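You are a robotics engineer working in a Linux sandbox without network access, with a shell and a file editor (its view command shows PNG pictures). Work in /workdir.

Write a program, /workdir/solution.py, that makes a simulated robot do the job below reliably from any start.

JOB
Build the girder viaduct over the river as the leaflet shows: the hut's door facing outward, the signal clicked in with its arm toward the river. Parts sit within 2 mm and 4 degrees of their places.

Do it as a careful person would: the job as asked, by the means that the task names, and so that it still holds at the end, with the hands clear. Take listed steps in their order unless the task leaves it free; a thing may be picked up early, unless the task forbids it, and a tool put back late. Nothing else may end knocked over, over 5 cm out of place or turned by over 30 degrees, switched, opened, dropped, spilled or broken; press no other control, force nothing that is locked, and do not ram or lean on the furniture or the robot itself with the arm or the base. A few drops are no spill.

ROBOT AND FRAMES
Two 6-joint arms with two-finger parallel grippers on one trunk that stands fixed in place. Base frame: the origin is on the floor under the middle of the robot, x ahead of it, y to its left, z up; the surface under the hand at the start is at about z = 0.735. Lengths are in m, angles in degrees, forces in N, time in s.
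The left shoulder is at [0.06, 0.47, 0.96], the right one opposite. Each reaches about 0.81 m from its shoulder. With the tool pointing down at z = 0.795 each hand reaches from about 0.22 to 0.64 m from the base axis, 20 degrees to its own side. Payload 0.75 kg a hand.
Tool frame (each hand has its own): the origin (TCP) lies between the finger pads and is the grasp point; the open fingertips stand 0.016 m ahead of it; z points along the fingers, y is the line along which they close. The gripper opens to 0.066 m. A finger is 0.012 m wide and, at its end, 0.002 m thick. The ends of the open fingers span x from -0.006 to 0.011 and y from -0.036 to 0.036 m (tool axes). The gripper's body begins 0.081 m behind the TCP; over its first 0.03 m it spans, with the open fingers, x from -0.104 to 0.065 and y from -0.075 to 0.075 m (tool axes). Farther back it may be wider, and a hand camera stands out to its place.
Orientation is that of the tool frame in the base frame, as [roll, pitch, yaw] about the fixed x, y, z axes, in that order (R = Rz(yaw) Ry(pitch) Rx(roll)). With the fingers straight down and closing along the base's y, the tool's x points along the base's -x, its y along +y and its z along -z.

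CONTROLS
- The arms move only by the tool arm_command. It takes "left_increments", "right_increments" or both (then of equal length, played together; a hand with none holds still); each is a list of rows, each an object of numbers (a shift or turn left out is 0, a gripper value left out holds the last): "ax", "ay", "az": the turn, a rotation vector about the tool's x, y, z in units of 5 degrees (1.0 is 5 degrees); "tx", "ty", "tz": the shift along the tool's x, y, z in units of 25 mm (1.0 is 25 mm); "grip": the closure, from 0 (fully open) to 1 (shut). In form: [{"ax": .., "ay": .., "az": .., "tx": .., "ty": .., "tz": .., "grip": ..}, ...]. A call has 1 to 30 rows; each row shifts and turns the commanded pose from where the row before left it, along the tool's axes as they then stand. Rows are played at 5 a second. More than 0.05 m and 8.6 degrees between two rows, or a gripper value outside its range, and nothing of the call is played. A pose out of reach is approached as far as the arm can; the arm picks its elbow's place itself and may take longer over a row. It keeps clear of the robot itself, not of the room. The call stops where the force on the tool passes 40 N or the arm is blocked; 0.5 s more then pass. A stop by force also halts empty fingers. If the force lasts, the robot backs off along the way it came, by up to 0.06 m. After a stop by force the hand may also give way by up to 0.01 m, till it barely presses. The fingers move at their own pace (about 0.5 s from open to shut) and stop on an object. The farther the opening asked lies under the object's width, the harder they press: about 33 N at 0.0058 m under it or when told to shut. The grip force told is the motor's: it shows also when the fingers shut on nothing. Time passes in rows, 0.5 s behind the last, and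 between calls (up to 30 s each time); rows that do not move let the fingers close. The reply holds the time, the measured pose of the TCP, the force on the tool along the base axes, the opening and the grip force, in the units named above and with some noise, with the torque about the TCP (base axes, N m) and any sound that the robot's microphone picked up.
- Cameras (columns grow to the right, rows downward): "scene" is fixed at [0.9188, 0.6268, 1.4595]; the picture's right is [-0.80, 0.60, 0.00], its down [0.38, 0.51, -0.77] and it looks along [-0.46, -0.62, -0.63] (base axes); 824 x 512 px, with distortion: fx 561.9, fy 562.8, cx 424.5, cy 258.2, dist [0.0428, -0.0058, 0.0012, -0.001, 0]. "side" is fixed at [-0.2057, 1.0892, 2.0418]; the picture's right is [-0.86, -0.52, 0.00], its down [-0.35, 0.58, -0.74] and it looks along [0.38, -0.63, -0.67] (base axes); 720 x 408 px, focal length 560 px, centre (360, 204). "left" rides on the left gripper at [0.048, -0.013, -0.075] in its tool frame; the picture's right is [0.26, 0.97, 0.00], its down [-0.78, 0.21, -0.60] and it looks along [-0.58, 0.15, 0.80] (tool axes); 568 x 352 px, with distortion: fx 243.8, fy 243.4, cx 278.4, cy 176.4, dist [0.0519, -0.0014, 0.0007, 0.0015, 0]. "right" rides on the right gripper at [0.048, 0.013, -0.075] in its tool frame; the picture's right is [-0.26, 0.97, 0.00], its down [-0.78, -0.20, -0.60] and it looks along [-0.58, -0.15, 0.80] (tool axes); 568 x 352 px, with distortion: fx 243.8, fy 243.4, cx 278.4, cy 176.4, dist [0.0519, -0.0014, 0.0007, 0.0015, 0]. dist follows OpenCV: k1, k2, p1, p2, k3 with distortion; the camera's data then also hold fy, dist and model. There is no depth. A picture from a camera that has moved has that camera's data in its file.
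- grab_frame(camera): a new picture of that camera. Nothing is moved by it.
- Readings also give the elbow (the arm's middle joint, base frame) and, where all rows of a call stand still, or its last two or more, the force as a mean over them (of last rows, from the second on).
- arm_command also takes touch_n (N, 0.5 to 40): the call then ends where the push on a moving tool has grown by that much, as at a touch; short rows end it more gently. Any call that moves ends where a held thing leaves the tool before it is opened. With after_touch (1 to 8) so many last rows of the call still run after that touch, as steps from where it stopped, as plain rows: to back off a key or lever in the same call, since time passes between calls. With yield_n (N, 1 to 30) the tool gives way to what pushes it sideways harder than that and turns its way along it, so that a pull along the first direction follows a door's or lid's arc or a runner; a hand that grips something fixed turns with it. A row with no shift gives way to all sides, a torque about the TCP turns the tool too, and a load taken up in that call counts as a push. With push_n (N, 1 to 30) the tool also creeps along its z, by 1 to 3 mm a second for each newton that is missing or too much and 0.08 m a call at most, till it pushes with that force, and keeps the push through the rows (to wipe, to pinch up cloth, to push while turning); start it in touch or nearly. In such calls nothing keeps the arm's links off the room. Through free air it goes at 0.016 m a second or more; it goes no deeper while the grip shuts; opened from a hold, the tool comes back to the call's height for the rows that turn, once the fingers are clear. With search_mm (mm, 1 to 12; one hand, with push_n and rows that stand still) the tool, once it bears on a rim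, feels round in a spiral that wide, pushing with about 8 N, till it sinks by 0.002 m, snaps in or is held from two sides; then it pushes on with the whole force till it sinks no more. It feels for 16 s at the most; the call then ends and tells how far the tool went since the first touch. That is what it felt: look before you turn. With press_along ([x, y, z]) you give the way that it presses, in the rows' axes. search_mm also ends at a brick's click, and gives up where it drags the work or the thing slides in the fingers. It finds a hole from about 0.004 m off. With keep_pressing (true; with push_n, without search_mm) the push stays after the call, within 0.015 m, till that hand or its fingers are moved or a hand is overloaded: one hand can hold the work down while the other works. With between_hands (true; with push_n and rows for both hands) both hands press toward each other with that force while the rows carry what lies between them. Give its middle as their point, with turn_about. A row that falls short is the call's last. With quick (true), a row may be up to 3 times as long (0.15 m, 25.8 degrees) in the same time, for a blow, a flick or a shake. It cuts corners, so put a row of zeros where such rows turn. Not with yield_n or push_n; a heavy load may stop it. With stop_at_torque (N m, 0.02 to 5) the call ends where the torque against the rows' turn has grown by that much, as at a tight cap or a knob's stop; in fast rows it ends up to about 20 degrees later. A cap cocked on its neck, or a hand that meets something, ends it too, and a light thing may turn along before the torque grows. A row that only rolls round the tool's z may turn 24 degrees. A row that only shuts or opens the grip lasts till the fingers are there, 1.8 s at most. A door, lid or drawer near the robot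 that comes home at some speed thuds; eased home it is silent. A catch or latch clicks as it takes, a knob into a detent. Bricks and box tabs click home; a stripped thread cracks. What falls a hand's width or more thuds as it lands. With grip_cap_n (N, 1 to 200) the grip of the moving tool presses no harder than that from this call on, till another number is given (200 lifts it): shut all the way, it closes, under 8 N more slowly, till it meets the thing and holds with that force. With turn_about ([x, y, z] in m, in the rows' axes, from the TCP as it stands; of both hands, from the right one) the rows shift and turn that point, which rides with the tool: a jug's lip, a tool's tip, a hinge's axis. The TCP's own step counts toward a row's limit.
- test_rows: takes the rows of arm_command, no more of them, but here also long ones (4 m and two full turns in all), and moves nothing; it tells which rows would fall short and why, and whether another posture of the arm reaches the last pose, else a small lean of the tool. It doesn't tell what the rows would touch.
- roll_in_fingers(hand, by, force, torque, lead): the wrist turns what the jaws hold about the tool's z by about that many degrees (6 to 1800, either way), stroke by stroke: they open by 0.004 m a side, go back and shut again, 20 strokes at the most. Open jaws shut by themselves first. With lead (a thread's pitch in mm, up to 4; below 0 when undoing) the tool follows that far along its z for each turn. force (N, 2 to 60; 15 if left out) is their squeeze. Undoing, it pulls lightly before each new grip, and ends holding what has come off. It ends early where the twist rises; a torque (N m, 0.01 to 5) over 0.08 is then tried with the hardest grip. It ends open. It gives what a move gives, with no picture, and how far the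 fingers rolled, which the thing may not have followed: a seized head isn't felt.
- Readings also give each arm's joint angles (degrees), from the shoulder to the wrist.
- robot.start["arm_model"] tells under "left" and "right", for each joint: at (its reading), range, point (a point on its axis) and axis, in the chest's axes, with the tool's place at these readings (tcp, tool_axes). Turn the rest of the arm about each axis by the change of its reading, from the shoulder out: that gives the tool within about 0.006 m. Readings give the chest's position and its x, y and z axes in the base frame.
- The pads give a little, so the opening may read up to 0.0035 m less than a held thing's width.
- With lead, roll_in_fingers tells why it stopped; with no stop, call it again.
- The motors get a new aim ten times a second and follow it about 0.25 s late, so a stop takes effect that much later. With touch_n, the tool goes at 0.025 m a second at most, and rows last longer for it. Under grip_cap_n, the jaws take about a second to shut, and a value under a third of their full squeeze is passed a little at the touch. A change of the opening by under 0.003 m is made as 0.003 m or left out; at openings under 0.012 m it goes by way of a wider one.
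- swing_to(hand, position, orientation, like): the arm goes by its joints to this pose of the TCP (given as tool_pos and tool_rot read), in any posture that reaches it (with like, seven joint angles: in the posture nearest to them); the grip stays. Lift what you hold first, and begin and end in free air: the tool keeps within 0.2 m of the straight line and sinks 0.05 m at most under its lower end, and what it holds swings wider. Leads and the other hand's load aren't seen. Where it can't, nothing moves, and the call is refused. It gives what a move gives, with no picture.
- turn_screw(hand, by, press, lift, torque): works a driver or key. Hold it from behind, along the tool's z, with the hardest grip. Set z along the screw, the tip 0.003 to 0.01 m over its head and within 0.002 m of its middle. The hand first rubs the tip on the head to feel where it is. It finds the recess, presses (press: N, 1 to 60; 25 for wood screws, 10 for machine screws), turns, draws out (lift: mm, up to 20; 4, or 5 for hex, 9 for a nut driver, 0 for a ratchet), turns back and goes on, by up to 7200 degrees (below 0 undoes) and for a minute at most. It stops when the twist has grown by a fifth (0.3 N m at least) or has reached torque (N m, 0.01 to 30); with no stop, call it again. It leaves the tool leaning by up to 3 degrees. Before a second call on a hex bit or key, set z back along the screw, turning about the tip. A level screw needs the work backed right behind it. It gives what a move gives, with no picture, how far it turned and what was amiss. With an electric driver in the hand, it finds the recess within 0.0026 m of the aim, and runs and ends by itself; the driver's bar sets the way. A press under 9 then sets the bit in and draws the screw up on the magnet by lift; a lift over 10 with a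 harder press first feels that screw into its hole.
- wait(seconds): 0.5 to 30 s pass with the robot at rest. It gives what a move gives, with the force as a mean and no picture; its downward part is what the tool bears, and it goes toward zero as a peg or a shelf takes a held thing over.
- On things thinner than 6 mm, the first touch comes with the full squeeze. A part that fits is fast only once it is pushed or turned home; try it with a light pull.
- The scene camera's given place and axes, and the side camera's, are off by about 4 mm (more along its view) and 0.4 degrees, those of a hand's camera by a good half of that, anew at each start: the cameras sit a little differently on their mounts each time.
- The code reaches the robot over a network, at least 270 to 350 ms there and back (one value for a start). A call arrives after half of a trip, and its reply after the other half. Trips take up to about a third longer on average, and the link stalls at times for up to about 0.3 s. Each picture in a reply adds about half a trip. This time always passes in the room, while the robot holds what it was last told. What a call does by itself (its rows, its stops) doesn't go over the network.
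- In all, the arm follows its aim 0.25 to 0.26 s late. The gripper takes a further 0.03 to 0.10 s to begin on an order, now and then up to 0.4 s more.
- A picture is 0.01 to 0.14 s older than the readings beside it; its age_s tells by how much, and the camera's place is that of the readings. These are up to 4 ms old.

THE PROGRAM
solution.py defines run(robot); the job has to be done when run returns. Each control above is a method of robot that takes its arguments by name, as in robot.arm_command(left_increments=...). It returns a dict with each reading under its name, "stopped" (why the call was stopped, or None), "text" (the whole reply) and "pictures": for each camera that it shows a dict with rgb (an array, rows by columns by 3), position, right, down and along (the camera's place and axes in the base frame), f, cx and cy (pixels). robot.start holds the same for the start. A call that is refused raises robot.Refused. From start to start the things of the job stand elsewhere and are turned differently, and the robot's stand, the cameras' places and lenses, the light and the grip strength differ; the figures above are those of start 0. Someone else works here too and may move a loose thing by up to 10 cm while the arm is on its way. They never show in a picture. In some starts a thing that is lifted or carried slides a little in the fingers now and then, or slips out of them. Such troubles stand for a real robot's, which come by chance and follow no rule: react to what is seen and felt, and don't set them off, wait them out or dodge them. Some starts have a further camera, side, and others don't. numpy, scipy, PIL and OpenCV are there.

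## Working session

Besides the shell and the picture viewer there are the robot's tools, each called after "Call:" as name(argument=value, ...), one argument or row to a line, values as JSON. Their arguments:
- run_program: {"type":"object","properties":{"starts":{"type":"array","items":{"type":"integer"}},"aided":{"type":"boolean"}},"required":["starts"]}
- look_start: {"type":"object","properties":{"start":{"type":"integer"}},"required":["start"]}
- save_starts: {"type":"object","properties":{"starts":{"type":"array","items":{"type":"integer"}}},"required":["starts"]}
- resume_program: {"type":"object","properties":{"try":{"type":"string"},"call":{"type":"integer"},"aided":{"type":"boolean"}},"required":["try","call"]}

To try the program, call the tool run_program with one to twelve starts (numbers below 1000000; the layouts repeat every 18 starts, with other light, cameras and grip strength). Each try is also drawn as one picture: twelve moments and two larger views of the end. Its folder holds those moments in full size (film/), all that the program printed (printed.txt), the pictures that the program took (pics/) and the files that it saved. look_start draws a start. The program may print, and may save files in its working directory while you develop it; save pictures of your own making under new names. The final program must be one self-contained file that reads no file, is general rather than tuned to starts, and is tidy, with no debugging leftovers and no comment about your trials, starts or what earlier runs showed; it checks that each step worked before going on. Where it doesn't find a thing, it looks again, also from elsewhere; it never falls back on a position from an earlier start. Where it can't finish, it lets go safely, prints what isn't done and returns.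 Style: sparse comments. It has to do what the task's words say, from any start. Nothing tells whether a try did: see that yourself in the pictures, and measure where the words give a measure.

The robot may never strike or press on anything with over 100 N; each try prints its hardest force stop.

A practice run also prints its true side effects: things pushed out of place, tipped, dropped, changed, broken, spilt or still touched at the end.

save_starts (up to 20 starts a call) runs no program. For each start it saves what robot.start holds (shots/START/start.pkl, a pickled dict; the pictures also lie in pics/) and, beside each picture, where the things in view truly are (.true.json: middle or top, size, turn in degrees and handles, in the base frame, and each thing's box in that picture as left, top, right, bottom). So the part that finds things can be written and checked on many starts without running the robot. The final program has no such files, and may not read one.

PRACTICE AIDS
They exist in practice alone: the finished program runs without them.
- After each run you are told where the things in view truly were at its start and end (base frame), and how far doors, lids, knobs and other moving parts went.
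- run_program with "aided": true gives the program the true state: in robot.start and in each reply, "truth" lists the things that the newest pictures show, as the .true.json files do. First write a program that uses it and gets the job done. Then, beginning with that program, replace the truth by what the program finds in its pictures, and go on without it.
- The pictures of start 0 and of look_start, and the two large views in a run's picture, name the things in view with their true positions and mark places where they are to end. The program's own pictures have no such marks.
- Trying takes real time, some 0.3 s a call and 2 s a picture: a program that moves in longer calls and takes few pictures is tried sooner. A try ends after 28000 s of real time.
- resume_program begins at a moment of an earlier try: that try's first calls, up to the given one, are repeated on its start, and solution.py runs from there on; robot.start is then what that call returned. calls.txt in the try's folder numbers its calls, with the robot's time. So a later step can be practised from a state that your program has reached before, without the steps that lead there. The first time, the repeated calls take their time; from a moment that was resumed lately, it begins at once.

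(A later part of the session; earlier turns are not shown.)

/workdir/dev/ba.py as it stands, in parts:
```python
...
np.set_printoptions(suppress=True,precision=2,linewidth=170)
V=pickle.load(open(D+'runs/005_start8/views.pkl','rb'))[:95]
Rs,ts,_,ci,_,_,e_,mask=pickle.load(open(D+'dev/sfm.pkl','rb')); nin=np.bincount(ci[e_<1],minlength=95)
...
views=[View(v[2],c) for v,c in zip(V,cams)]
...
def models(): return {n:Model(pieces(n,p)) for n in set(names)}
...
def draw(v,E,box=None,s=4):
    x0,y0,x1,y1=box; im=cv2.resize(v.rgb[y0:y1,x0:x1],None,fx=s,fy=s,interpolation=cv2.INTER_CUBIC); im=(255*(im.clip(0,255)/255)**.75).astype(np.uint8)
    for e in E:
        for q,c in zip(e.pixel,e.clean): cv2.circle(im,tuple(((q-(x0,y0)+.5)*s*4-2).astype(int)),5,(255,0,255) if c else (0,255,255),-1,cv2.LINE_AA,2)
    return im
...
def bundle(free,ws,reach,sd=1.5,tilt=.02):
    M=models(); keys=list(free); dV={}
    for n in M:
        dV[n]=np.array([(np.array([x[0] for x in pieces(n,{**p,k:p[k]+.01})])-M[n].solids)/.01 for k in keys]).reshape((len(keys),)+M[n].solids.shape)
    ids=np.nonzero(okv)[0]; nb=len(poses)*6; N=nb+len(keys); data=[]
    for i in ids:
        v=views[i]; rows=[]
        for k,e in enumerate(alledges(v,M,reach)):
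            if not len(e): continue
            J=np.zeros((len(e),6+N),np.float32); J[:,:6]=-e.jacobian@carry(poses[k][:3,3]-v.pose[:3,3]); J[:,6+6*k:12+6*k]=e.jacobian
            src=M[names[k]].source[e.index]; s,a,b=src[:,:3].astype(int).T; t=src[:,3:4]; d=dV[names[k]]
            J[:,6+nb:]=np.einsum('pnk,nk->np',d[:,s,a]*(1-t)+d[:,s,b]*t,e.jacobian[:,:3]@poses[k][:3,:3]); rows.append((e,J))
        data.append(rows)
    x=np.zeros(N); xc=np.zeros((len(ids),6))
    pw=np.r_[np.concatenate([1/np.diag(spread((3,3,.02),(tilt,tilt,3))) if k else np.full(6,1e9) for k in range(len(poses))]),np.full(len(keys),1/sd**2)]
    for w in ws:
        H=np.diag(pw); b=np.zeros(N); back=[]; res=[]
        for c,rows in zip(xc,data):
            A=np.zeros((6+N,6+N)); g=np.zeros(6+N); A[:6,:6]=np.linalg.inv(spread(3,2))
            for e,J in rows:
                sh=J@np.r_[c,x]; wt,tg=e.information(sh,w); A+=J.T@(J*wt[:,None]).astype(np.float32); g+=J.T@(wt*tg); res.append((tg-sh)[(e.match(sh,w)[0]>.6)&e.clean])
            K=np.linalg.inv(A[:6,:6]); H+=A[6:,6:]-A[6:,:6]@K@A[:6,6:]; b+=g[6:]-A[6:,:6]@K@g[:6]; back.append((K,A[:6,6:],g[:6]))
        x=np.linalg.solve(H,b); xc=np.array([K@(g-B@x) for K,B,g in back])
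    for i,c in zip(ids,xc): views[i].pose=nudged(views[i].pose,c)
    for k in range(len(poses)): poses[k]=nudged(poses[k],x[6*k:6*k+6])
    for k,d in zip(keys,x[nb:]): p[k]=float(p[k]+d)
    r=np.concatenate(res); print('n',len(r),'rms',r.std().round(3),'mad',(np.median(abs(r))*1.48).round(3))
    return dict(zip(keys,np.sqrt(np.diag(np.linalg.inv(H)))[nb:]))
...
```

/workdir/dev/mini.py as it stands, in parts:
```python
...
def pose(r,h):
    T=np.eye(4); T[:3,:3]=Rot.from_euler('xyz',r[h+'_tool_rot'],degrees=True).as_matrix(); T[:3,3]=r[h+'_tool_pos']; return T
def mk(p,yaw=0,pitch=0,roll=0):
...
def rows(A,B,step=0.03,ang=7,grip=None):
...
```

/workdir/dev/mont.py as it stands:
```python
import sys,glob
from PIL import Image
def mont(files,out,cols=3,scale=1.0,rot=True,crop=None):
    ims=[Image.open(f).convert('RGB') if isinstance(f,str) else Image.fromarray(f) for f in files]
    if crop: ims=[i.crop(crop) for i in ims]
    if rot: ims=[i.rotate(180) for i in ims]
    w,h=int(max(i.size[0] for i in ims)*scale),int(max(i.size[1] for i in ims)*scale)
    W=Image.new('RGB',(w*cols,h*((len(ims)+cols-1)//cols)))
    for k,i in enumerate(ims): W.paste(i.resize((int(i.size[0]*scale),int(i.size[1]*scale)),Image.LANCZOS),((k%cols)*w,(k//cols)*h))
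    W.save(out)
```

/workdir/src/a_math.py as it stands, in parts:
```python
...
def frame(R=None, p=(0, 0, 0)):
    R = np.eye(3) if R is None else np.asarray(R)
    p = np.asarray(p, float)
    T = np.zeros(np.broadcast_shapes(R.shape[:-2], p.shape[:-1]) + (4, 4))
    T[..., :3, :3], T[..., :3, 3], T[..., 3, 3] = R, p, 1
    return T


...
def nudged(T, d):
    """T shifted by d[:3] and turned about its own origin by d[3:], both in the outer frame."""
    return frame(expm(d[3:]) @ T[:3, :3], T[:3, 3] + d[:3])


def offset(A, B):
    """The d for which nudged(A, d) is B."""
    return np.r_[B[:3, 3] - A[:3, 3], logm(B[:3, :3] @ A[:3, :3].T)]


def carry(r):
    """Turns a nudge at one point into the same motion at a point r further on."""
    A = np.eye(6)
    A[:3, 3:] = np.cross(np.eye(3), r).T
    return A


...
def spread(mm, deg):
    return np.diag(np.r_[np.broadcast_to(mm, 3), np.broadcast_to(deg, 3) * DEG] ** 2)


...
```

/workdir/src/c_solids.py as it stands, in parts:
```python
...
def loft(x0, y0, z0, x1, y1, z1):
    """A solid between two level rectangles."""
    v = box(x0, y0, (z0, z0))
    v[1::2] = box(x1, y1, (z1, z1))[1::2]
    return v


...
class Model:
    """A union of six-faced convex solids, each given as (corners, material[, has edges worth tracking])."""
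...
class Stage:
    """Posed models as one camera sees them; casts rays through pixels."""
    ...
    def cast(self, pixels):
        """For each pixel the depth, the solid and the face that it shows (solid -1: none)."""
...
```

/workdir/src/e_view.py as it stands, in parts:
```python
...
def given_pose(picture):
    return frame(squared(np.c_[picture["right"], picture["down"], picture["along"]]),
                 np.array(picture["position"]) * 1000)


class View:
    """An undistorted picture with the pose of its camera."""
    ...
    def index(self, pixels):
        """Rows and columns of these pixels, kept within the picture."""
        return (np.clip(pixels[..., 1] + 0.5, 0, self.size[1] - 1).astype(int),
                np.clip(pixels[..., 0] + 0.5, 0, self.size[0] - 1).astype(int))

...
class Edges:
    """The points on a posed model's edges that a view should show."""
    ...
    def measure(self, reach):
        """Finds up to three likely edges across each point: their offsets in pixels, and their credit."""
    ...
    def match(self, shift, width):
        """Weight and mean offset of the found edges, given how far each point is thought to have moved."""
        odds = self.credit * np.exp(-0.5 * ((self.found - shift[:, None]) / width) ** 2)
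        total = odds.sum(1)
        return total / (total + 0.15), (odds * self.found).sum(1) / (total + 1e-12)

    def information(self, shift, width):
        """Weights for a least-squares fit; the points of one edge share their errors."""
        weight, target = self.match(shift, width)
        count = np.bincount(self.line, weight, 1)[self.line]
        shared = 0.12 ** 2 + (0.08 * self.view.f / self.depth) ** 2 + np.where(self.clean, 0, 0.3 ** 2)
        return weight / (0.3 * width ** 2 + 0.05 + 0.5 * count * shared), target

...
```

View /workdir/dev/a.png

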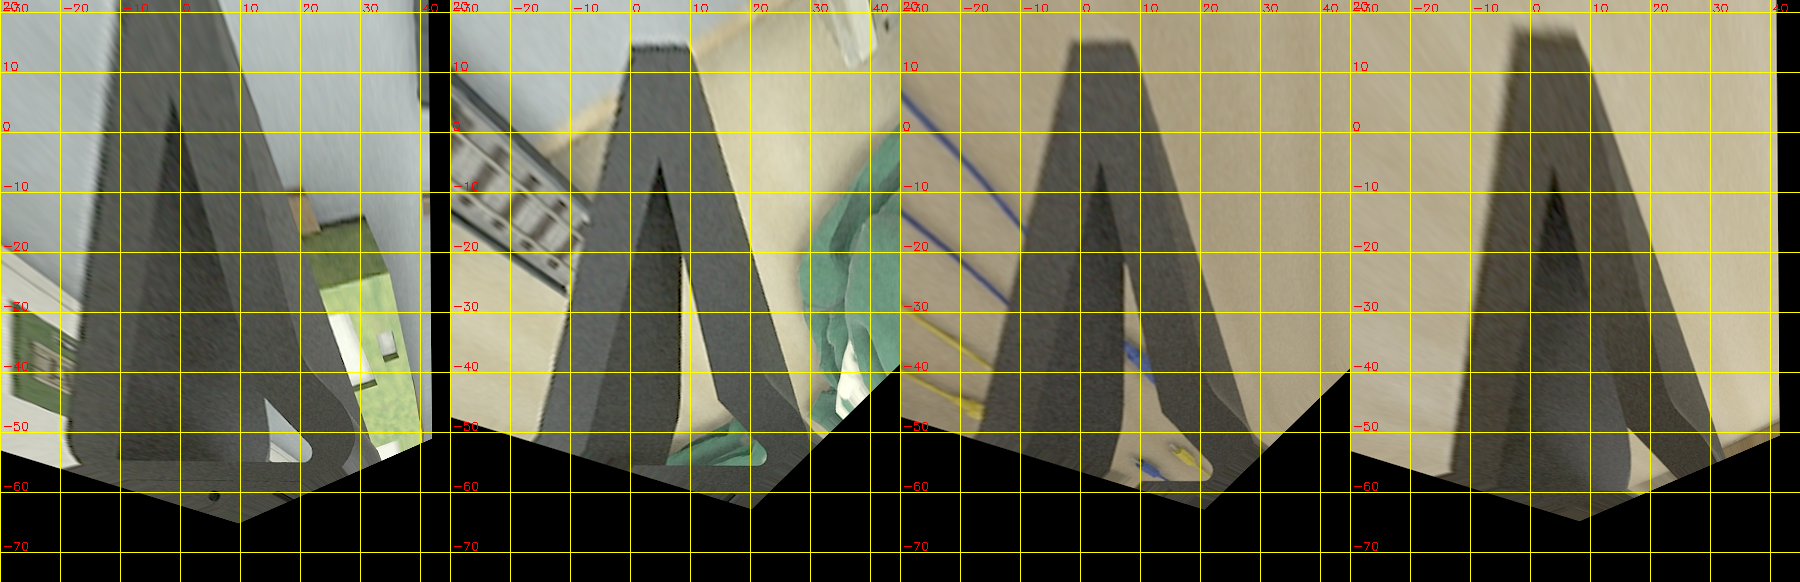

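```bash
cd /workdir/dev; cat > /tmp/c7.py <<'E'
exec(open('/workdir/dev/ba.py').read())
A=pickle.load(open(D+'runs/005_start8/views.pkl','rb'))[95:]
def tool(r,h): return frame(Rotation.from_euler('xyz',r[h+'_tool_rot'],degrees=True).as_matrix(),np.array(r[h+'_tool_pos'])*1000)
FV=[]
for a in A:
    v=View(a[2]); FV.append((v,a[3][a[1]+'_width']*1000,a[1],inv(tool(a[3],a[1]))@v.pose))
F=dict(y0=0,yi=6.,t0=1.5,yo=21.,hw=5,xp=20.,xm=-21.5,za=-2.5,xa=1.3,hp=12.,hm=-15.)
def finger(F,s):
    g=type('P',(),F); z1=-42
    def sec(z):
        t=(16-z)/(16-z1); return 2.5-g.hw+t*(g.xm-2.5+g.hw),2.5+g.hw+t*(g.xp-2.5-g.hw),(s*(g.y0+t*g.yi),s*(g.t0+t*(g.yo-g.t0)))
    a,b,c,d=sec(16),sec(g.za),sec(z1),sec(-54)
    return [(loft(b[:2],b[2],g.za,a[:2],a[2],16),'finger'),(loft((c[0],g.hm),c[2],z1,(b[0],g.xa),b[2],g.za),'finger'),(loft((g.hp,c[1]),c[2],z1,(g.xa,b[1]),b[2],g.za),'finger'),
      (loft((d[0],g.hm-5),d[2],-54,(c[0],g.hm),c[2],z1),'finger',False),
      (loft((14,28.5),(s*5.5,s*24),-49,(12,21.5),(s*5,s*22),-40),'finger',False),(box((19,28.5),(s*6,s*24.5),(-57,-49)),'finger',False),(box((-27,22),(s*6.5,s*25),(-81,-54)),'finger',False)]
mount={'right':np.array([0,2.1,-3,0,0,0.]),'left':np.array([0,0,0,0,0,0.])}
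keys=list(F)
def step(reach,ws,freeF=True):
    M={s:Model(finger(F,s)) for s in(-1,1)}; dV={s:np.array([(np.array([x[0] for x in finger({**F,k:F[k]+.01},s)])-M[s].solids)/.01 for k in keys]) for s in M}
    N=12+len(keys); rows=[]; EE=[]
    for v,w,h,T in FV:
        v.pose=nudged(T,mount[h]); Ts={s:frame(None,(0,s*w/2,0)) for s in M}; st=Stage(v,[(M[s],Ts[s]) for s in M]); EE.append([])
        for s in M:
            e=Edges(st,M[s],Ts[s]).measure(reach); J=np.zeros((len(e),N)); o=6*HANDS.index(h); J[:,o:o+6]=-e.jacobian@carry(Ts[s][:3,3]-v.pose[:3,3]); EE[-1].append(e)
            src=M[s].source[e.index]; ss,a,b=src[:,:3].astype(int).T; t=src[:,3:4]; d=dV[s]
            J[:,12:]=np.einsum('pnk,nk->np',d[:,ss,a]*(1-t)+d[:,ss,b]*t,e.jacobian[:,:3]); rows.append((e,J))
    pw=np.r_[np.tile(1/np.diag(spread(2.5,.25)),2),np.full(len(keys),1/2**2 if freeF else 1e6)]; x0=np.r_[mount['left'],mount['right'],np.zeros(len(keys))]; x=np.zeros(N)
    for w in ws:
        H=np.diag(pw); b=-pw*x0; res=[]
        for e,J in rows:
            wt,tg=e.information(J@x,w); H=H+J.T@(J*wt[:,None]); b=b+J.T@(wt*tg); res.append((tg-J@x)[e.match(J@x,w)[0]>.6])
        x=np.linalg.solve(H,b)
    mount['left']+=x[:6]; mount['right']+=x[6:12]
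    for k,d in zip(keys,x[12:]): F[k]+=d
    r=np.concatenate(res); print(len(r),r.std().round(2),{k:round(float(v),2) for k,v in F.items()},*[np.r_[m[:3],m[3:]/DEG] for m in mount.values()])
    return EE
step(10,(5,4,3,2),False); step(8,(4,3,2)); step(5,(3,2,1.5)); step(4,(2,1.5,1)); step(3,(1.5,1,.8)); EE=step(3,(1,.8))
ims=[]
for i in (0,2,4,6,8,9):
    v=FV[i][0]; im=draw(v,EE[i],(0,0,568,352),1.4); M={s:Model(finger(F,s)) for s in(-1,1)}; st=Stage(v,[(M[s],frame(None,(0,s*FV[i][1]/2,0))) for s in M])
    g=np.stack(np.meshgrid(np.arange(568),np.arange(352)),-1).reshape(-1,2).astype(float); m=(st.cast(g)[1]>=0).reshape(352,568).astype(np.uint8); m=cv2.resize(m,im.shape[1::-1]); cv2.drawContours(im,cv2.findContours(m,cv2.RETR_LIST,cv2.CHAIN_APPROX_NONE)[0],-1,(255,255,0),1); ims.append(im)
mont(ims,'/workdir/dev/a.png',2,rot=False)
E
python3 /tmp/c7.py
```

```text
2179 1.25 {'y0': -0.0, 'yi': 6.0, 't0': 1.5, 'yo': 21.0, 'hw': 5.0, 'xp': 20.0, 'xm': -21.5, 'za': -2.5, 'xa': 1.3, 'hp': 12.0, 'hm': -15.0} [-0.08  1.72 -3.21 -0.49  0.14  0.08] [ 0.23  1.38  2.01  0.74 -0.6   0.47]
2522 1.05 {'y0': 0.38, 'yi': 5.87, 't0': 3.13, 'yo': 21.01, 'hw': 4.98, 'xp': 20.07, 'xm': -23.0, 'za': -4.34, 'xa': 1.96, 'hp': 11.02, 'hm': -14.44} [ 0.23  1.85 -5.5  -0.48  0.61  0.06] [ 0.52  1.18  0.62  0.72 -0.29  0.41]
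2459 0.7 {'y0': 0.25, 'yi': 6.03, 't0': 3.67, 'yo': 20.99, 'hw': 4.87, 'xp': 20.06, 'xm': -23.3, 'za': -4.55, 'xa': 2.33, 'hp': 10.46, 'hm': -14.53} [ 0.09  1.76 -5.85 -0.5   0.72 -0.04] [ 0.68  1.18  0.38  0.7  -0.4   0.48]
2083 0.53 {'y0': 0.18, 'yi': 6.08, 't0': 3.5, 'yo': 21.25, 'hw': 4.89, 'xp': 19.9, 'xm': -23.45, 'za': -4.86, 'xa': 2.47, 'hp': 10.07, 'hm': -14.9} [-0.11  1.77 -6.06 -0.52  0.79 -0.06] [ 0.67  1.2   0.12  0.69 -0.41  0.57]
1914 0.45 {'y0': 0.18, 'yi': 6.03, 't0': 3.28, 'yo': 21.5, 'hw': 4.95, 'xp': 19.95, 'xm': -23.35, 'za': -5.05, 'xa': 2.59, 'hp': 9.97, 'hm': -15.17} [-0.22  1.84 -6.07 -0.49  0.85 -0.04] [ 0.74  1.17  0.05  0.67 -0.44  0.6 ]
1934 0.44 {'y0': 0.16, 'yi': 6.02, 't0': 3.17, 'yo': 21.63, 'hw': 4.95, 'xp': 19.93, 'xm': -23.36, 'za': -5.16, 'xa': 2.64, 'hp': 9.91, 'hm': -15.36} [-0.3   1.89 -6.06 -0.49  0.87 -0.  ] [ 0.75  1.13  0.08  0.63 -0.47  0.62]
```

View /workdir/dev/a.png

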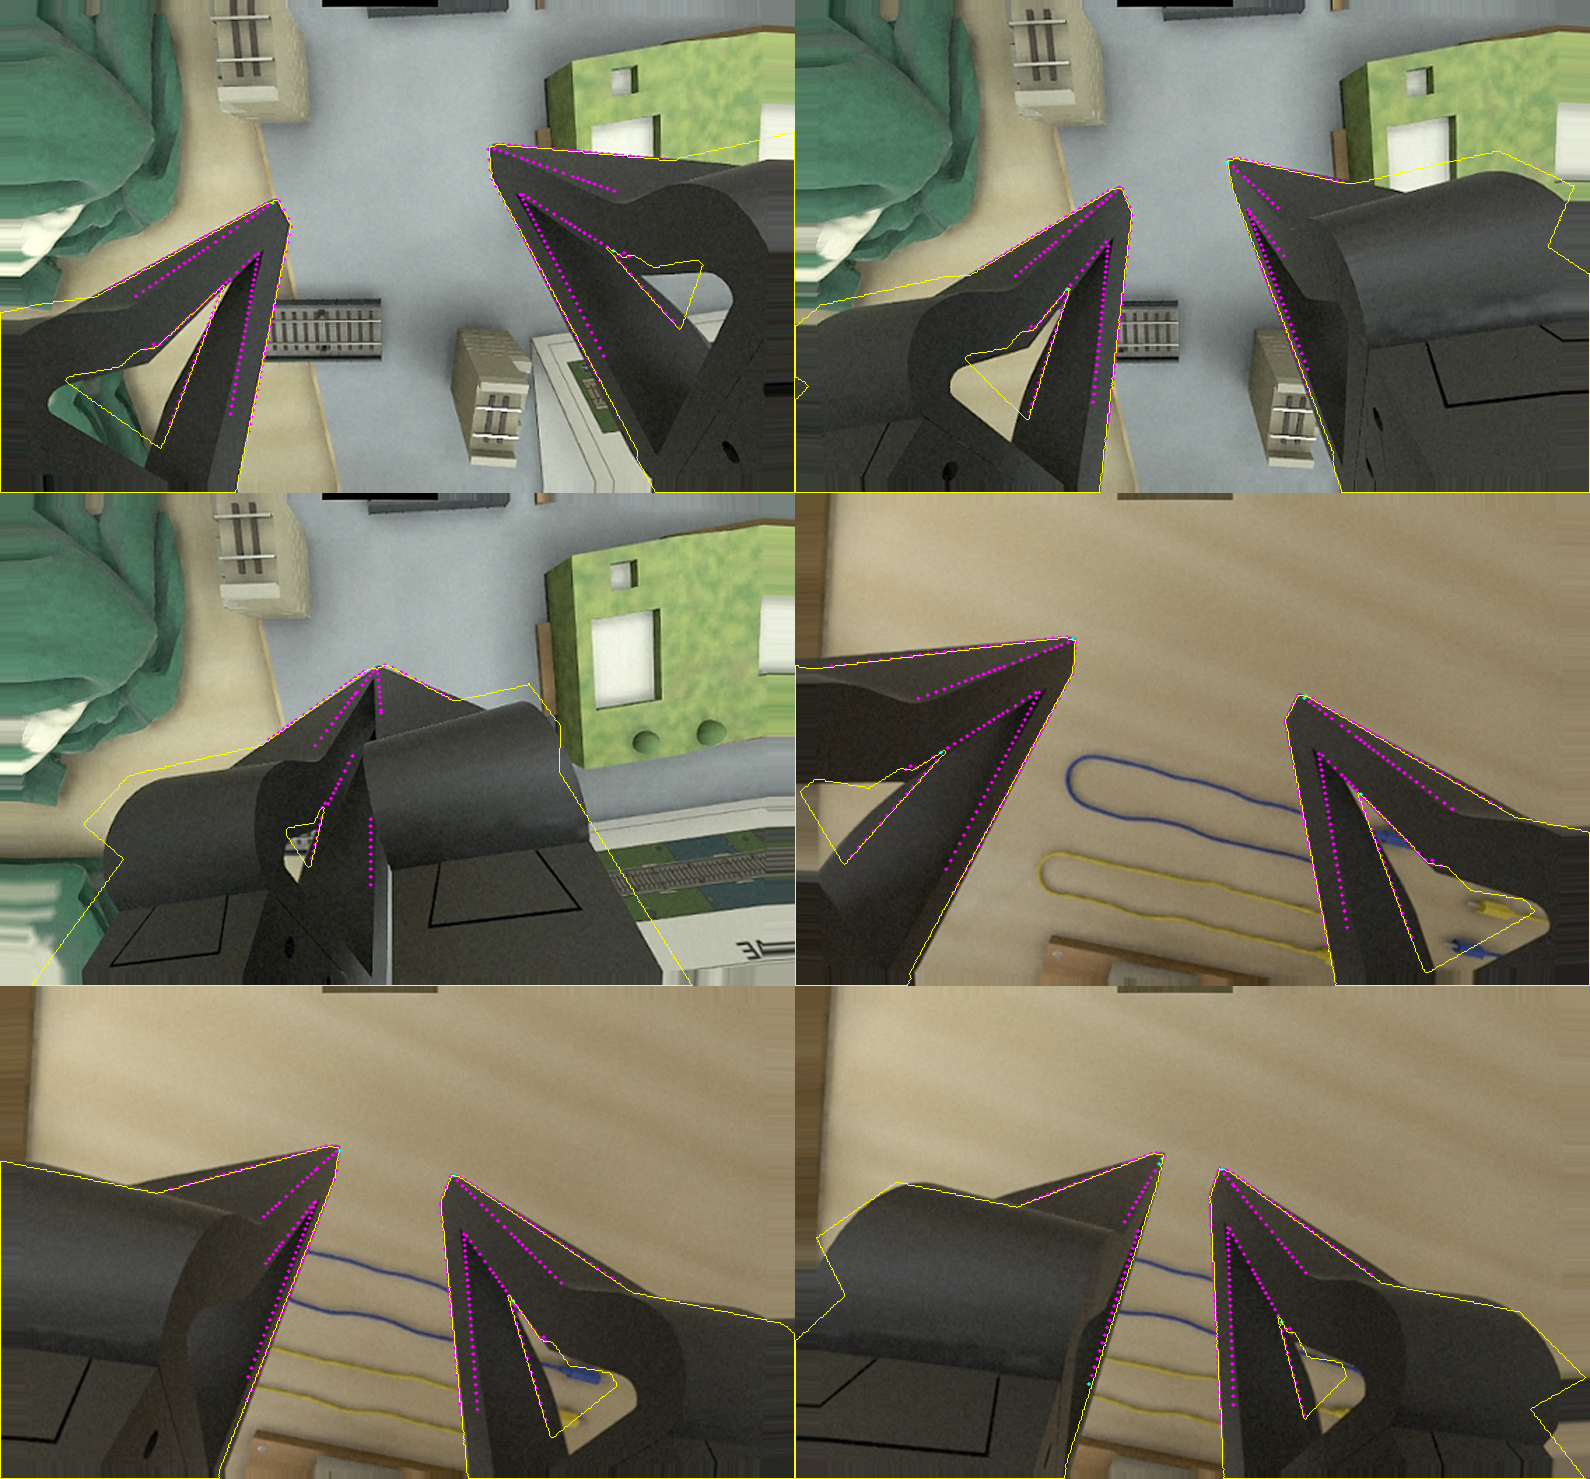

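```bash
cd /workdir/dev; cat > kin.py <<'E'
SH={'left':np.array([60,470,960.]),'right':np.array([60,-470,960.])}
TOOL=np.array([[0,0,1],[0,1,0],[-1,0,0.]])
L1=np.hypot(60,300);A1=np.arctan2(60,300)
def chain(h,q):
    R0=rot(2,q[0]); R1=R0@rot(1,q[1]); e=SH[h]+R1@[60,0,300]; R2=R1@rot(1,q[2]-np.pi/2); w=e+R2[:,0]*300; R3=R2@rot(0,q[3]); R4=R3@rot(1,q[4]); R5=R4@rot(0,q[5])@TOOL
    return frame(R5,w+R5[:,2]*199.7),np.array([UP,R0[:,1],R0[:,1],R2[:,0],R3[:,1],R4[:,0]]),np.array([SH[h],SH[h],e,w,w,w])
def ik(h,T):
    w=T[:3,3]-T[:3,2]*199.7-SH[h]; az=np.arctan2(w[1],w[0]); r=np.hypot(w[0],w[1]); d=min(np.hypot(r,w[2]),L1+300-1e-3)
    a=np.arccos((L1*L1+d*d-9e4)/(2*L1*d)); b=np.arccos((L1*L1+9e4-d*d)/(600*L1)); q2=np.arctan2(r,w[2])-a-A1; q4=np.pi-b+A1
    M=(rot(2,az)@rot(1,q2+q4-np.pi/2)).T@T[:3,:3]@TOOL.T
    return np.array([az,q2,q4,np.arctan2(M[1,0],-M[2,0]),np.arccos(M[0,0]),np.arctan2(M[0,1],M[0,2])])
def tool(r,h): return frame(Rotation.from_euler('xyz',r[h+'_tool_rot'],degrees=True).as_matrix(),np.array(r[h+'_tool_pos'])*1000)
def grav(h,q):
    T,ax,pt=chain(h,q); cs=[(pt[1]+pt[2])/2,pt[2]+(pt[3]-pt[2])*.55,T[:3,3]-T[:3,2]*110-T[:3,0]*8]; ms=[.8,.85,.95]; first=[1,2,5]
    return np.array([sum(ax[j]@np.cross(c-pt[j],[0,0,-9.81e-3*m]) for c,m,f in zip(cs,ms,first) if j<=f) for j in range(6)])
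E
cat > /tmp/c8.py <<'E'
exec(open('/workdir/dev/ba.py').read()); exec(open('/workdir/dev/kin.py').read())
from scipy.optimize import least_squares
M=models()
for h in HANDS:
    ids=[i for i in range(95) if V[i][1]==h]
    Q=np.array([ik(h,tool(V[i][3],h)) for i in ids]); G=np.array([grav(h,q) for q in Q]); C=[views[i].pose for i in ids]
    mt=inv(tool(V[ids[0]][3],h))@given_pose(V[ids[0]][2])
    def res(x,mode):
        out=[]
        for q,g,c in zip(Q,G,C):
            dq=x[:6]*DEG+(x[12:18]*DEG*g if mode>0 else 0)+(x[18:24]*DEG*np.tanh(g/.03) if mode>1 else 0)
            T=chain(h,q+dq)[0]@nudged(mt,x[6:12]*[1,1,1,DEG,DEG,DEG])
            if mode>2: T=frame(None,SH[h])@nudged(np.eye(4),x[24:30]*[1,1,1,DEG,DEG,DEG])@frame(None,-SH[h])@T
            out.append(offset(T,c)*[1,1,1,1/DEG,1/DEG,1/DEG])
        return np.array(out)
    for mode in range(4):
        pr=np.r_[[3]*6,[4]*3,[.4]*3,[1]*6,[.5]*6,[3]*3,[.5]*3]
        f=least_squares(lambda x:np.r_[(res(x,mode)/[.5,.5,.5,.15,.15,.15]).ravel(),x/pr],np.zeros(30),loss='soft_l1'); x=f.x; r=res(x,mode)
        print(h,mode,'rms',r.std(0),'mad',np.median(abs(r),0)*1.48); print('   dq',x[:6],'mount',x[6:12],'\n   flex',x[12:18],'play',x[18:24],'base',x[24:])
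    pickle.dump((ids,Q,G,x,r),open(f'/tmp/arm_{h}.pkl','wb'))
E
python3 /tmp/c8.py
```

```text
left 0 rms [1.81 2.9  1.12 0.37 0.47 0.24] mad [1.62 3.41 0.99 0.21 0.19 0.24]
   dq [ 0.24 -1.14  1.74 -2.74 -2.95 -2.38] mount [ 1.22 -0.73  0.94 -0.13 -0.22 -0.03] 
   flex [0. 0. 0. 0. 0. 0.] play [0. 0. 0. 0. 0. 0.] base [0. 0. 0. 0. 0. 0.]
left 1 rms [1.73 2.79 0.87 0.38 0.49 0.17] mad [1.4  3.12 0.47 0.24 0.22 0.1 ]
   dq [ 0.24 -1.87  1.46 -2.74 -2.8  -2.41] mount [ 1.14 -0.77  2.55 -0.14 -0.32 -0.03] 
   flex [0.   0.06 0.11 0.96 0.2  0.22] play [0. 0. 0. 0. 0. 0.] base [0. 0. 0. 0. 0. 0.]
left 2 rms [1.74 2.81 0.87 0.37 0.49 0.17] mad [1.39 3.13 0.47 0.23 0.2  0.08]
   dq [ 0.25 -1.81  1.43 -2.74 -2.79 -2.43] mount [ 1.12 -0.75  2.48 -0.14 -0.32 -0.03] 
   flex [-0.    0.06  0.11  1.05 -0.12  0.03] play [ 0.   -0.04  0.04 -0.03  0.07  0.25] base [0. 0. 0. 0. 0. 0.]
left 3 rms [1.35 0.86 0.72 0.34 0.45 0.15] mad [0.34 0.24 0.27 0.08 0.09 0.07]
   dq [ 0.86  0.02 -0.3  -2.66 -2.19 -1.86] mount [ 0.56 -0.4  -0.05 -0.   -0.11 -0.03] 
   flex [-0.    0.   -0.02  0.06 -0.11  0.03] play [ 0.    0.   -0.01 -0.04  0.01  0.21] base [-9.75  1.37 -0.06  0.03  0.19  0.02]
right 0 rms [1.27 1.6  1.14 0.19 0.36 0.11] mad [1.15 0.87 0.8  0.11 0.15 0.08]
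   dq [-0.79 -0.74  1.06  2.62 -1.5  -6.29] mount [ 2.65  2.6  -2.49  0.15 -0.11 -0.06] 
   flex [0. 0. 0. 0. 0. 0.] play [0. 0. 0. 0. 0. 0.] base [0. 0. 0. 0. 0. 0.]
right 1 rms [1.07 1.51 1.06 0.21 0.4  0.09] mad [1.1  0.65 0.66 0.17 0.18 0.06]
   dq [-0.78 -1.09  0.74  2.63 -1.47 -6.28] mount [ 2.69  2.58 -1.87  0.16 -0.13 -0.06] 
   flex [-0.    0.03  0.12  0.34 -0.27  0.02] play [0. 0. 0. 0. 0. 0.] base [0. 0. 0. 0. 0. 0.]
right 2 rms [1.07 1.51 1.06 0.2  0.4  0.09] mad [1.11 0.64 0.65 0.17 0.17 0.06]
   dq [-0.78 -1.06  0.72  2.63 -1.46 -6.28] mount [ 2.7   2.57 -1.88  0.16 -0.13 -0.06] 
   flex [-0.    0.03  0.12  0.36 -0.52  0.  ] play [-0.   -0.03  0.02 -0.01  0.03  0.03] base [0. 0. 0. 0. 0. 0.]
right 3 rms [0.66 1.31 0.93 0.13 0.36 0.09] mad [0.12 0.21 0.21 0.07 0.05 0.05]
   dq [-0.86  0.51 -0.1   2.76 -1.19 -6.44] mount [ 2.26  2.44 -3.54  0.08 -0.02 -0.06] 
   flex [ 0.    0.   -0.01 -0.07 -0.3   0.01] play [-0.    0.01 -0.    0.    0.01  0.05] base [-4.77 -2.47 -0.01  0.17 -0.47 -0.02]
```

```bash
cd /workdir/dev; cat > /tmp/c9.py <<'E'
exec(open('/workdir/dev/ba.py').read()); exec(open('/workdir/dev/kin.py').read())
for h in HANDS:
    ids,Q,G,x,r=pickle.load(open(f'/tmp/arm_{h}.pkl','rb'))
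    for i,q,g,rr in zip(ids,Q,G,r):
        T,ax,pt=chain(h,q); c=views[i].pose[:3,3]; J=np.r_[np.cross(ax,c-pt).T,ax.T]
        dq=np.linalg.solve(J,rr*[1,1,1,DEG,DEG,DEG])/DEG
        print(i,V[i][0][:6],np.round(q/DEG).astype(int),rr,'dq',dq)
E
python3 /tmp/c9.py | cut -c1-150 | awk 'NR%2==1 || 1' | head -100
```

```text
0 tall [-21  29  89  -4  64 149] [-0.37  0.04 -0.17  0.01 -0.12  0.04] dq [-0.03 -0.07  0.18  0.05 -0.22 -0.07]
1 tall [-14  28  92 -16  61 121] [ 0.13 -0.27 -0.28 -0.01 -0.03 -0.06] dq [-0.03  0.05 -0.02 -0.01 -0.05  0.04]
2 tall [-11  19 112 -32  40  95] [ 0.22 -0.35 -0.08  0.04 -0.06 -0.04] dq [-0.06  0.04 -0.04  0.05 -0.06 -0.03]
3 tall [-22  31  86  -1  69  15] [ 0.33 -0.32  0.55  0.22  0.15 -0.03] dq [-0.06  0.13 -0.3   0.15  0.39 -0.11]
4 tall [-34  18 112  31  40 -65] [ 0.1  -0.14  0.22 -0.06 -0.05  0.05] dq [-0.   -0.03 -0.01  0.01 -0.02 -0.07]
5 tall [-31  28  92  14  62 -90] [-0.28 -0.2   0.    0.06 -0.1  -0.04] dq [-0.07 -0.04  0.07  0.12 -0.06 -0.1 ]
6 tall [ -25   29   89    2   64 -118] [-0.32  0.27  0.39 -0.12 -0.15  0.06] dq [ 0.02 -0.17  0.23 -0.06 -0.25 -0.02]
7 low [-18  49  57  -3  76 147] [-0.05 -0.09  0.62  0.08 -0.1  -0.04] dq [-0.03 -0.09  0.07  0.11 -0.05 -0.02]
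8 low [-13  47  60 -15  73 115] [-0.33 -0.22 -1.24  0.06  0.05  0.03] dq [-0.04  0.07  0.12  0.04 -0.14 -0.06]
9 low [-10  36  86 -27  47  85] [ 0.41 -0.43 -0.16  0.02  0.09 -0.01] dq [-0.04  0.13 -0.21  0.09  0.14 -0.14]
10 low [-19  28 103  -2  18  17] [ 0.02 -0.27 -0.19  0.11 -0.06 -0.05] dq [-0.07  0.03 -0.01  0.38 -0.04 -0.31]
11 low [-19  54  46   0  86  15] [-0.58  0.39 -0.11 -0.09 -0.2  -0.03] dq [ 0.02 -0.38  0.7  -0.02 -0.55  0.06]
12 low [-27  35  86  25  47 -54] [ 0.1   0.1  -0.11 -0.03 -0.12  0.1 ] dq [ 0.01 -0.03  0.08  0.12 -0.12 -0.2 ]
13 low [-25  47  60  13  74 -85] [ 0.12 -0.06  0.45 -0.08 -0.01  0.2 ] dq [ 0.01 -0.04 -0.   -0.07  0.04 -0.16]
14 low [ -20   48   57    1   76 -116] [-0.17  0.65  0.8  -0.25 -0.19  0.07] dq [ 0.09 -0.29  0.44 -0.18 -0.41  0.06]
15 hut [-25  18 114  -4  49 149] [ 0.03 -0.21  0.31  0.11 -0.07 -0.06] dq [-0.07 -0.02 -0.02  0.18  0.01 -0.13]
16 hut [-17  18 116 -18  49 127] [ 0.42 -0.23 -0.43  0.    0.1  -0.06] dq [-0.    0.15 -0.14 -0.01  0.1   0.03]
17 hut [-13  12 131 -42  31 109] [ 0.03 -0.07 -0.21  0.04 -0.04 -0.  ] dq [-0.03  0.03  0.01 -0.02 -0.1   0.03]
18 hut [-26  21 109  -1  55  16] [-0.04 -0.05  0.07  0.11 -0.04 -0.1 ] dq [-0.06 -0.   -0.01  0.14  0.03 -0.05]
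19 hut [-40  11 131  40  31 -78] [ 0.08 -0.32 -0.16  0.04 -0.03  0.05] dq [-0.06  0.06 -0.05  0.08  0.06 -0.16]
20 hut [-35  18 115  16  49 -95] [-0.02  0.01  0.1  -0.02 -0.05 -0.05] dq [-0.   -0.03  0.02  0.03 -0.05  0.02]
21 hut [ -28   18  114    2   49 -118] [-0.31 -0.44  0.17  0.11 -0.13 -0.07] dq [-0.13 -0.05  0.03  0.21 -0.03 -0.2 ]
22 signal [-36  23  90  -3  68 149] [ 0.08 -0.11 -0.02  0.06  0.07 -0.09] dq [-0.    0.05 -0.08  0.01  0.12  0.07]
23 signal [-28  21  95 -15  66 123] [ 0.36  0.07 -0.34 -0.    0.13 -0.  ] dq [ 0.05  0.12 -0.12 -0.05  0.13  0.05]
24 signal [-24   9 118 -30  44  96] [ 0.4   0.03 -0.46 -0.11  0.11 -0.12] dq [ 0.08  0.13 -0.08 -0.21  0.12  0.31]
25 signal [-39  22  91   0  73  15] [ 0.76  0.1   0.28 -0.01  0.15 -0.06] dq [ 0.09  0.12 -0.23 -0.09  0.22  0.19]
26 signal [-55   9 118  30  44 -66] [ 0.03  0.01 -0.15  0.05 -0.01  0.05] dq [-0.01  0.03 -0.01  0.05  0.05 -0.08]
27 signal [-51  21  95  14  67 -92] [ 0.04 -0.46 -0.58  0.16  0.01  0.15] dq [-0.07  0.15 -0.13  0.08  0.16 -0.22]
28 signal [ -43   23   90    2   69 -119] [-0.03  0.52  0.3  -0.08  0.02  0.02] dq [ 0.07 -0.1   0.11 -0.08 -0.06  0.08]
29 ldeck [-39   9 136  -5  35 150] [ 8.99  5.8  -1.67 -2.11  3.19  0.89] dq [ 3.69  0.57 -1.44 -5.97  2.4   7.61]
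30 ldeck [-30  10 137 -23  37 135] [-0.28  0.36 -0.22  0.02 -0.2  -0.05] dq [-0.02 -0.05  0.18  0.04 -0.3   0.07]
31 ldeck [-23   6 149 -62  24 134] [-0.33 -0.28  0.1   0.07 -0.09  0.02] dq [-0.17 -0.06  0.06 -0.04 -0.17 -0.09]
32 ldeck [-40  12 131   0  42  15] [-1.75 -0.64  1.5   0.38 -0.13  0.27] dq [-0.4  -0.33  0.1   0.46  0.37 -1.04]
33 ldeck [ -58    5  149   60   24 -103] [-1.12 -0.9   1.13  0.33  0.27  0.04] dq [-0.35 -0.16 -0.25 -1.84  0.51  1.6 ]
34 ldeck [ -51   10  137   22   37 -104] [-2.26 -0.16  1.65 -0.18  0.06 -0.31] dq [-0.31 -0.47  0.25 -0.3   0.07  0.28]
35 ldeck [ -42    9  136    3   36 -119] [-3.98  2.47  3.58 -1.41 -1.21 -0.5 ] dq [-0.02 -1.54  1.65 -0.25 -1.97  0.63]
36 sgird [-57  32  94  -3  55 148] [ 0.53  0.29 -1.79 -0.25  0.48  0.12] dq [ 0.22  0.2  -0.02 -0.66 -0.11  0.5 ]
37 sgird [-52  32  95 -16  55 121] [-0.02 -0.13 -0.1   0.   -0.03  0.02] dq [-0.02  0.02 -0.01  0.02 -0.04 -0.05]
38 sgird [-49  25 112 -36  33  98] [ 0.27  0.17 -0.21 -0.02  0.01 -0.05] dq [ 0.06  0.03 -0.   -0.09  0.02  0.17]
39 sgird [-58  36  87   0  63  15] [ 0.24 -0.06 -0.1  -0.02 -0.01 -0.06] dq [ 0.01  0.03 -0.04  0.01 -0.01  0.07]
40 sgird [-68  25 112  36  34 -69] [ 0.29  0.06 -0.14 -0.03 -0.01 -0.02] dq [ 0.05  0.02  0.01  0.04 -0.07  0.01]
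41 sgird [-65  32  95  16  55 -92] [ 0.05 -0.22  0.26  0.12  0.01  0.04] dq [-0.02  0.04 -0.14  0.01  0.23 -0.01]
42 sgird [ -59   32   94    3   56 -117] [ 0.2  -0.16  0.1   0.08  0.1   0.04] dq [ 0.02  0.06 -0.14 -0.06  0.2   0.02]
43 lgird [-64  51  54  -2  75 146] [ 0.31  0.54 -0.15 -0.07  0.17  0.08] dq [ 0.09 -0.07  0.14 -0.19 -0.06  0.06]
44 lgird [-59  50  58 -13  73 115] [-0.07  0.12  0.13  0.07  0.06  0.01] dq [ 0.    0.01 -0.04 -0.01  0.12 -0.03]
45 lgird [-57  38  84 -26  46  84] [ 0.22  0.62  0.36 -0.05  0.03 -0.01] dq [ 0.08 -0.11  0.14 -0.11 -0.01  0.16]
46 lgird [-65  58  42   1  86  15] [-0.21  0.16  0.12 -0.   -0.05  0.05] dq [-0.02 -0.11  0.2   0.03 -0.1  -0.07]
47 lgird [-73  39  84  27  46 -56] [ 0.05  0.01 -0.86 -0.03 -0.23 -0.01] dq [-0.05  0.05  0.09  0.4  -0.15 -0.34]
48 lgird [-71  51  57  14  73 -85] [-0.26  0.43 -0.08  0.03 -0.07  0.04] dq [-0.03 -0.12  0.24  0.09 -0.09 -0.12]
49 lgird [ -66   52   54    3   76 -117] [-0.09  0.6  -0.01 -0.02 -0.03 -0.02] dq [ 0.01 -0.17  0.33  0.02 -0.19  0.02]
50 riverL [-43  47  54  -3  80 147] [-0.09  0.02  0.02 -0.    0.04 -0.02] dq [ 0.   -0.01  0.01 -0.03  0.02  0.03]
51 riverL [-37  45  60 -14  76 116] [-0.31  0.01 -0.12  0.02 -0.02  0.01] dq [-0.03 -0.05  0.13  0.03 -0.09 -0.03]
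52 riverL [-34  31  89 -26  48  86] [ 0.27 -0.1  -0.46 -0.06  0.13 -0.08] dq [ 0.04  0.12 -0.11 -0.15  0.13  0.16]
53 riverL [-45  49  51   0  86  15] [-0.06  0.05 -0.13 -0.04  0.01 -0.03] dq [ 0.   -0.03  0.07 -0.04 -0.07  0.04]
54 riverL [-55  31  89  26  49 -56] [ 0.04  0.11  0.02 -0.03  0.07 -0.  ] dq [ 0.03 -0.01  0.01 -0.11 -0.02  0.09]
55 riverL [-52  45  59  13  77 -86] [ 0.06 -0.02 -0.09  0.08 -0.04  0.1 ] dq [-0.02  0.03 -0.04  0.07  0.08 -0.12]
56 riverL [ -47   48   53    2   81 -117] [-0.32  0.08  0.03  0.01  0.01  0.02] dq [-0.02 -0.07  0.13  0.   -0.04 -0.04]
57 riverL [-40  41  73 -23  54  81] [ 0.14  0.06  0.14 -0.01  0.04 -0.03] dq [ 0.02  0.01 -0.05 -0.03  0.09  0.04]
58 riverL [-49  30  96   0  23  15] [-0.38 -0.1  -0.18 -0.02 -0.05 -0.05] dq [-0.05 -0.02  0.09  0.06 -0.12 -0.05]
59 riverL [-59  40  73  24  54 -51] [0.41 0.15 0.47 0.01 0.12 0.02] dq [ 0.07  0.01 -0.11 -0.18  0.12  0.19]
60 abut [ 14   8 123  -2  51 119] [ 0.18 -1.11  0.87  0.56 -0.09 -0.34] dq [-0.36 -0.18  0.14  0.67 -0.2  -0.45]
61 abut [ 23   8 125 -16  51  98] [-0.01  0.07 -0.19 -0.05  0.01  0.07] dq [ 0.03  0.04 -0.01 -0.05 -0.   -0.  ]
62 abut [ 30   0 141 -39  35  80] [-0.22  0.14  0.27 -0.04  0.04  0.  ] dq [ 0.06 -0.05 -0.02  0.09  0.12 -0.07]
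63 abut [ 12  10 120   0  56 -15] [-0.05  0.41  0.21 -0.09  0.01 -0.02] dq [ 0.09 -0.01 -0.03 -0.08  0.07  0.17]
64 abut [  -7    0  141   39   34 -110] [ 0.07 -0.01  0.11  0.02  0.03  0.06] dq [-0.01 -0.   -0.03 -0.03  0.09 -0.01]
65 abut [   0    8  125   17   50 -128] [ 0.02  0.07 -0.31 -0.   -0.02 -0.05] dq [ 0.01  0.04  0.02  0.02 -0.09  0.03]
66 abut [   9    8  123    4   51 -150] [ 0.04  0.25 -0.02 -0.02 -0.03 -0.03] dq [ 0.05  0.01 -0.01 -0.03 -0.04  0.1 ]
67 sdeck [ 34  16 127  -3  38 119] [ 0.23  0.18 -0.1  -0.06  0.03  0.05] dq [ 0.01  0.06 -0.1  -0.04  0.09 -0.01]
68 sdeck [ 42  17 127 -21  40 100] [ 0.07  0.07 -0.18  0.   -0.06 -0.02] dq [ 0.02  0.03  0.01 -0.08 -0.06  0.12]
69 sdeck [ 46  13 140 -55  24  94] [-0.42 -0.25 -0.04  0.02 -0.04  0.05] dq [ 0.04 -0.06  0.12 -0.23 -0.05  0.23]
70 sdeck [ 34  21 120   0  46 -14] [-0.12 -0.28 -0.03  0.06  0.01  0.03] dq [-0.04 -0.04  0.07  0.07 -0.06 -0.12]
71 sdeck [  20   13  140   56   24 -125] [ 3.58  7.49 -0.07  0.16  1.46  0.09] dq [ 0.94  0.96 -1.88 -2.93  1.4   4.35]
72 sdeck [  25   17  127   21   39 -130] [-0.03  0.02 -0.16 -0.01 -0.01 -0.04] dq [ 0.01  0.03  0.01 -0.   -0.05  0.05]
73 sdeck [  33   16  127    4   38 -149] [-0.07 -0.05  0.14 -0.03 -0.09  0.03] dq [ 0.02 -0.04  0.05 -0.11 -0.08  0.08]
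74 sgird2 [ 45  26 107  -3  48 118] [ 0.12  0.2   0.09 -0.11  0.02 -0.02] dq [ 0.03  0.03 -0.11 -0.08  0.17  0.1 ]
75 sgird2 [ 51  27 107 -18  49  95] [-0.09 -0.26  0.04 -0.03 -0.01  0.04] dq [-0.   -0.04  0.05 -0.04 -0.01 -0.01]
76 sgird2 [ 55  21 121 -41  30  75] [-0.08  0.2   4.1   0.    1.13 -0.14] dq [-0.31 -0.46 -0.41  3.27  0.59 -3.28]
77 sgird2 [ 45  31  99   0  56 -15] [ 0.13 -0.48 -0.29  0.1   0.02  0.03] dq [-0.07 -0.03  0.1   0.09 -0.14 -0.16]
78 sgird2 [  35   21  122   41   29 -105] [ 0.03  0.05 -0.05 -0.06  0.02 -0.03] dq [ 0.02  0.03 -0.04 -0.15  0.    0.19]
79 sgird2 [  38   27  108   18   48 -124] [-0.17 -0.07 -0.04 -0.03 -0.08  0.03] dq [ 0.03 -0.03  0.07 -0.07 -0.1   0.03]
80 sgird2 [  44   26  107    3   48 -148] [-0.    0.06 -0.31 -0.02  0.05  0.07] dq [-0.    0.05 -0.02  0.02  0.03 -0.09]
81 riverR [ 37  35  82  -2  66 118] [ 0.03 -0.01 -0.12 -0.05 -0.01  0.05] dq [ 0.01  0.02 -0.03 -0.05  0.03 -0.02]
82 riverR [ 43  34  84 -15  64  89] [-0.02  0.05  0.   -0.03  0.01  0.05] dq [ 0.01  0.02 -0.03 -0.01  0.04 -0.04]
83 riverR [ 46  25 105 -30  41  62] [-1.26 -0.93 -1.88  0.27 -0.85  0.02] dq [ 0.18 -0.27  0.94 -1.48 -1.05  1.64]
84 riverR [ 36  38  76   0  72 -14] [ 0.17 -0.07 -0.06  0.06 -0.06  0.09] dq [-0.01 -0.02  0.02  0.01 -0.09 -0.1 ]
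85 riverR [ 26  25 105  30  40 -92] [-0.19  0.04  0.34 -0.02 -0.06 -0.01] dq [ 0.03 -0.08  0.05 -0.06 -0.05  0.07]
86 riverR [  29   34   85   15   63 -119] [-0.07  0.14  0.15 -0.02  0.03  0.02] dq [ 0.02 -0.   -0.03 -0.01  0.06  0.02]
87 riverR [  34   35   82    3   65 -148] [-0.01 -0.29 -0.24  0.06  0.02 -0.05] dq [-0.04 -0.01  0.07  0.07 -0.07 -0.02]
88 riverR [ 45  45  60  -2  78 117] [ 0.06  0.19 -0.36 -0.05 -0.    0.  ] dq [ 0.02  0.08 -0.09 -0.04  0.04  0.02]
89 riverR [ 51  43  65 -14  75  87] [-0.08  0.31 -0.06 -0.11  0.07 -0.03] dq [ 0.03  0.11 -0.18  0.    0.21  0.02]
90 riverR [ 53  30  93 -27  47  57] [ 0.07  0.09  0.22 -0.09  0.04 -0.  ] dq [ 0.    0.03 -0.11  0.05  0.17 -0.09]
91 riverR [ 43  46  57  -1  83 -15] [ 0.41  0.03 -0.1   0.05  0.11 -0.03] dq [-0.05  0.12 -0.19  0.11  0.13 -0.05]
92 riverR [ 33  29  93  26  46 -87] [ 0.14 -0.09 -0.01  0.02  0.03  0.02] dq [-0.03  0.02 -0.03  0.04  0.06 -0.06]
93 riverR [  35   43   65   13   74 -117] [-0.1   0.05  0.1   0.07 -0.08 -0.02] dq [ 0.01 -0.07  0.11  0.02 -0.14 -0.01]
94 riverR [  41   45   59    2   77 -147] [-0.15 -1.24  2.96  0.25 -0.57 -0.26] dq [-0.03 -0.65  0.72 -0.18 -0.68  0.24]
```

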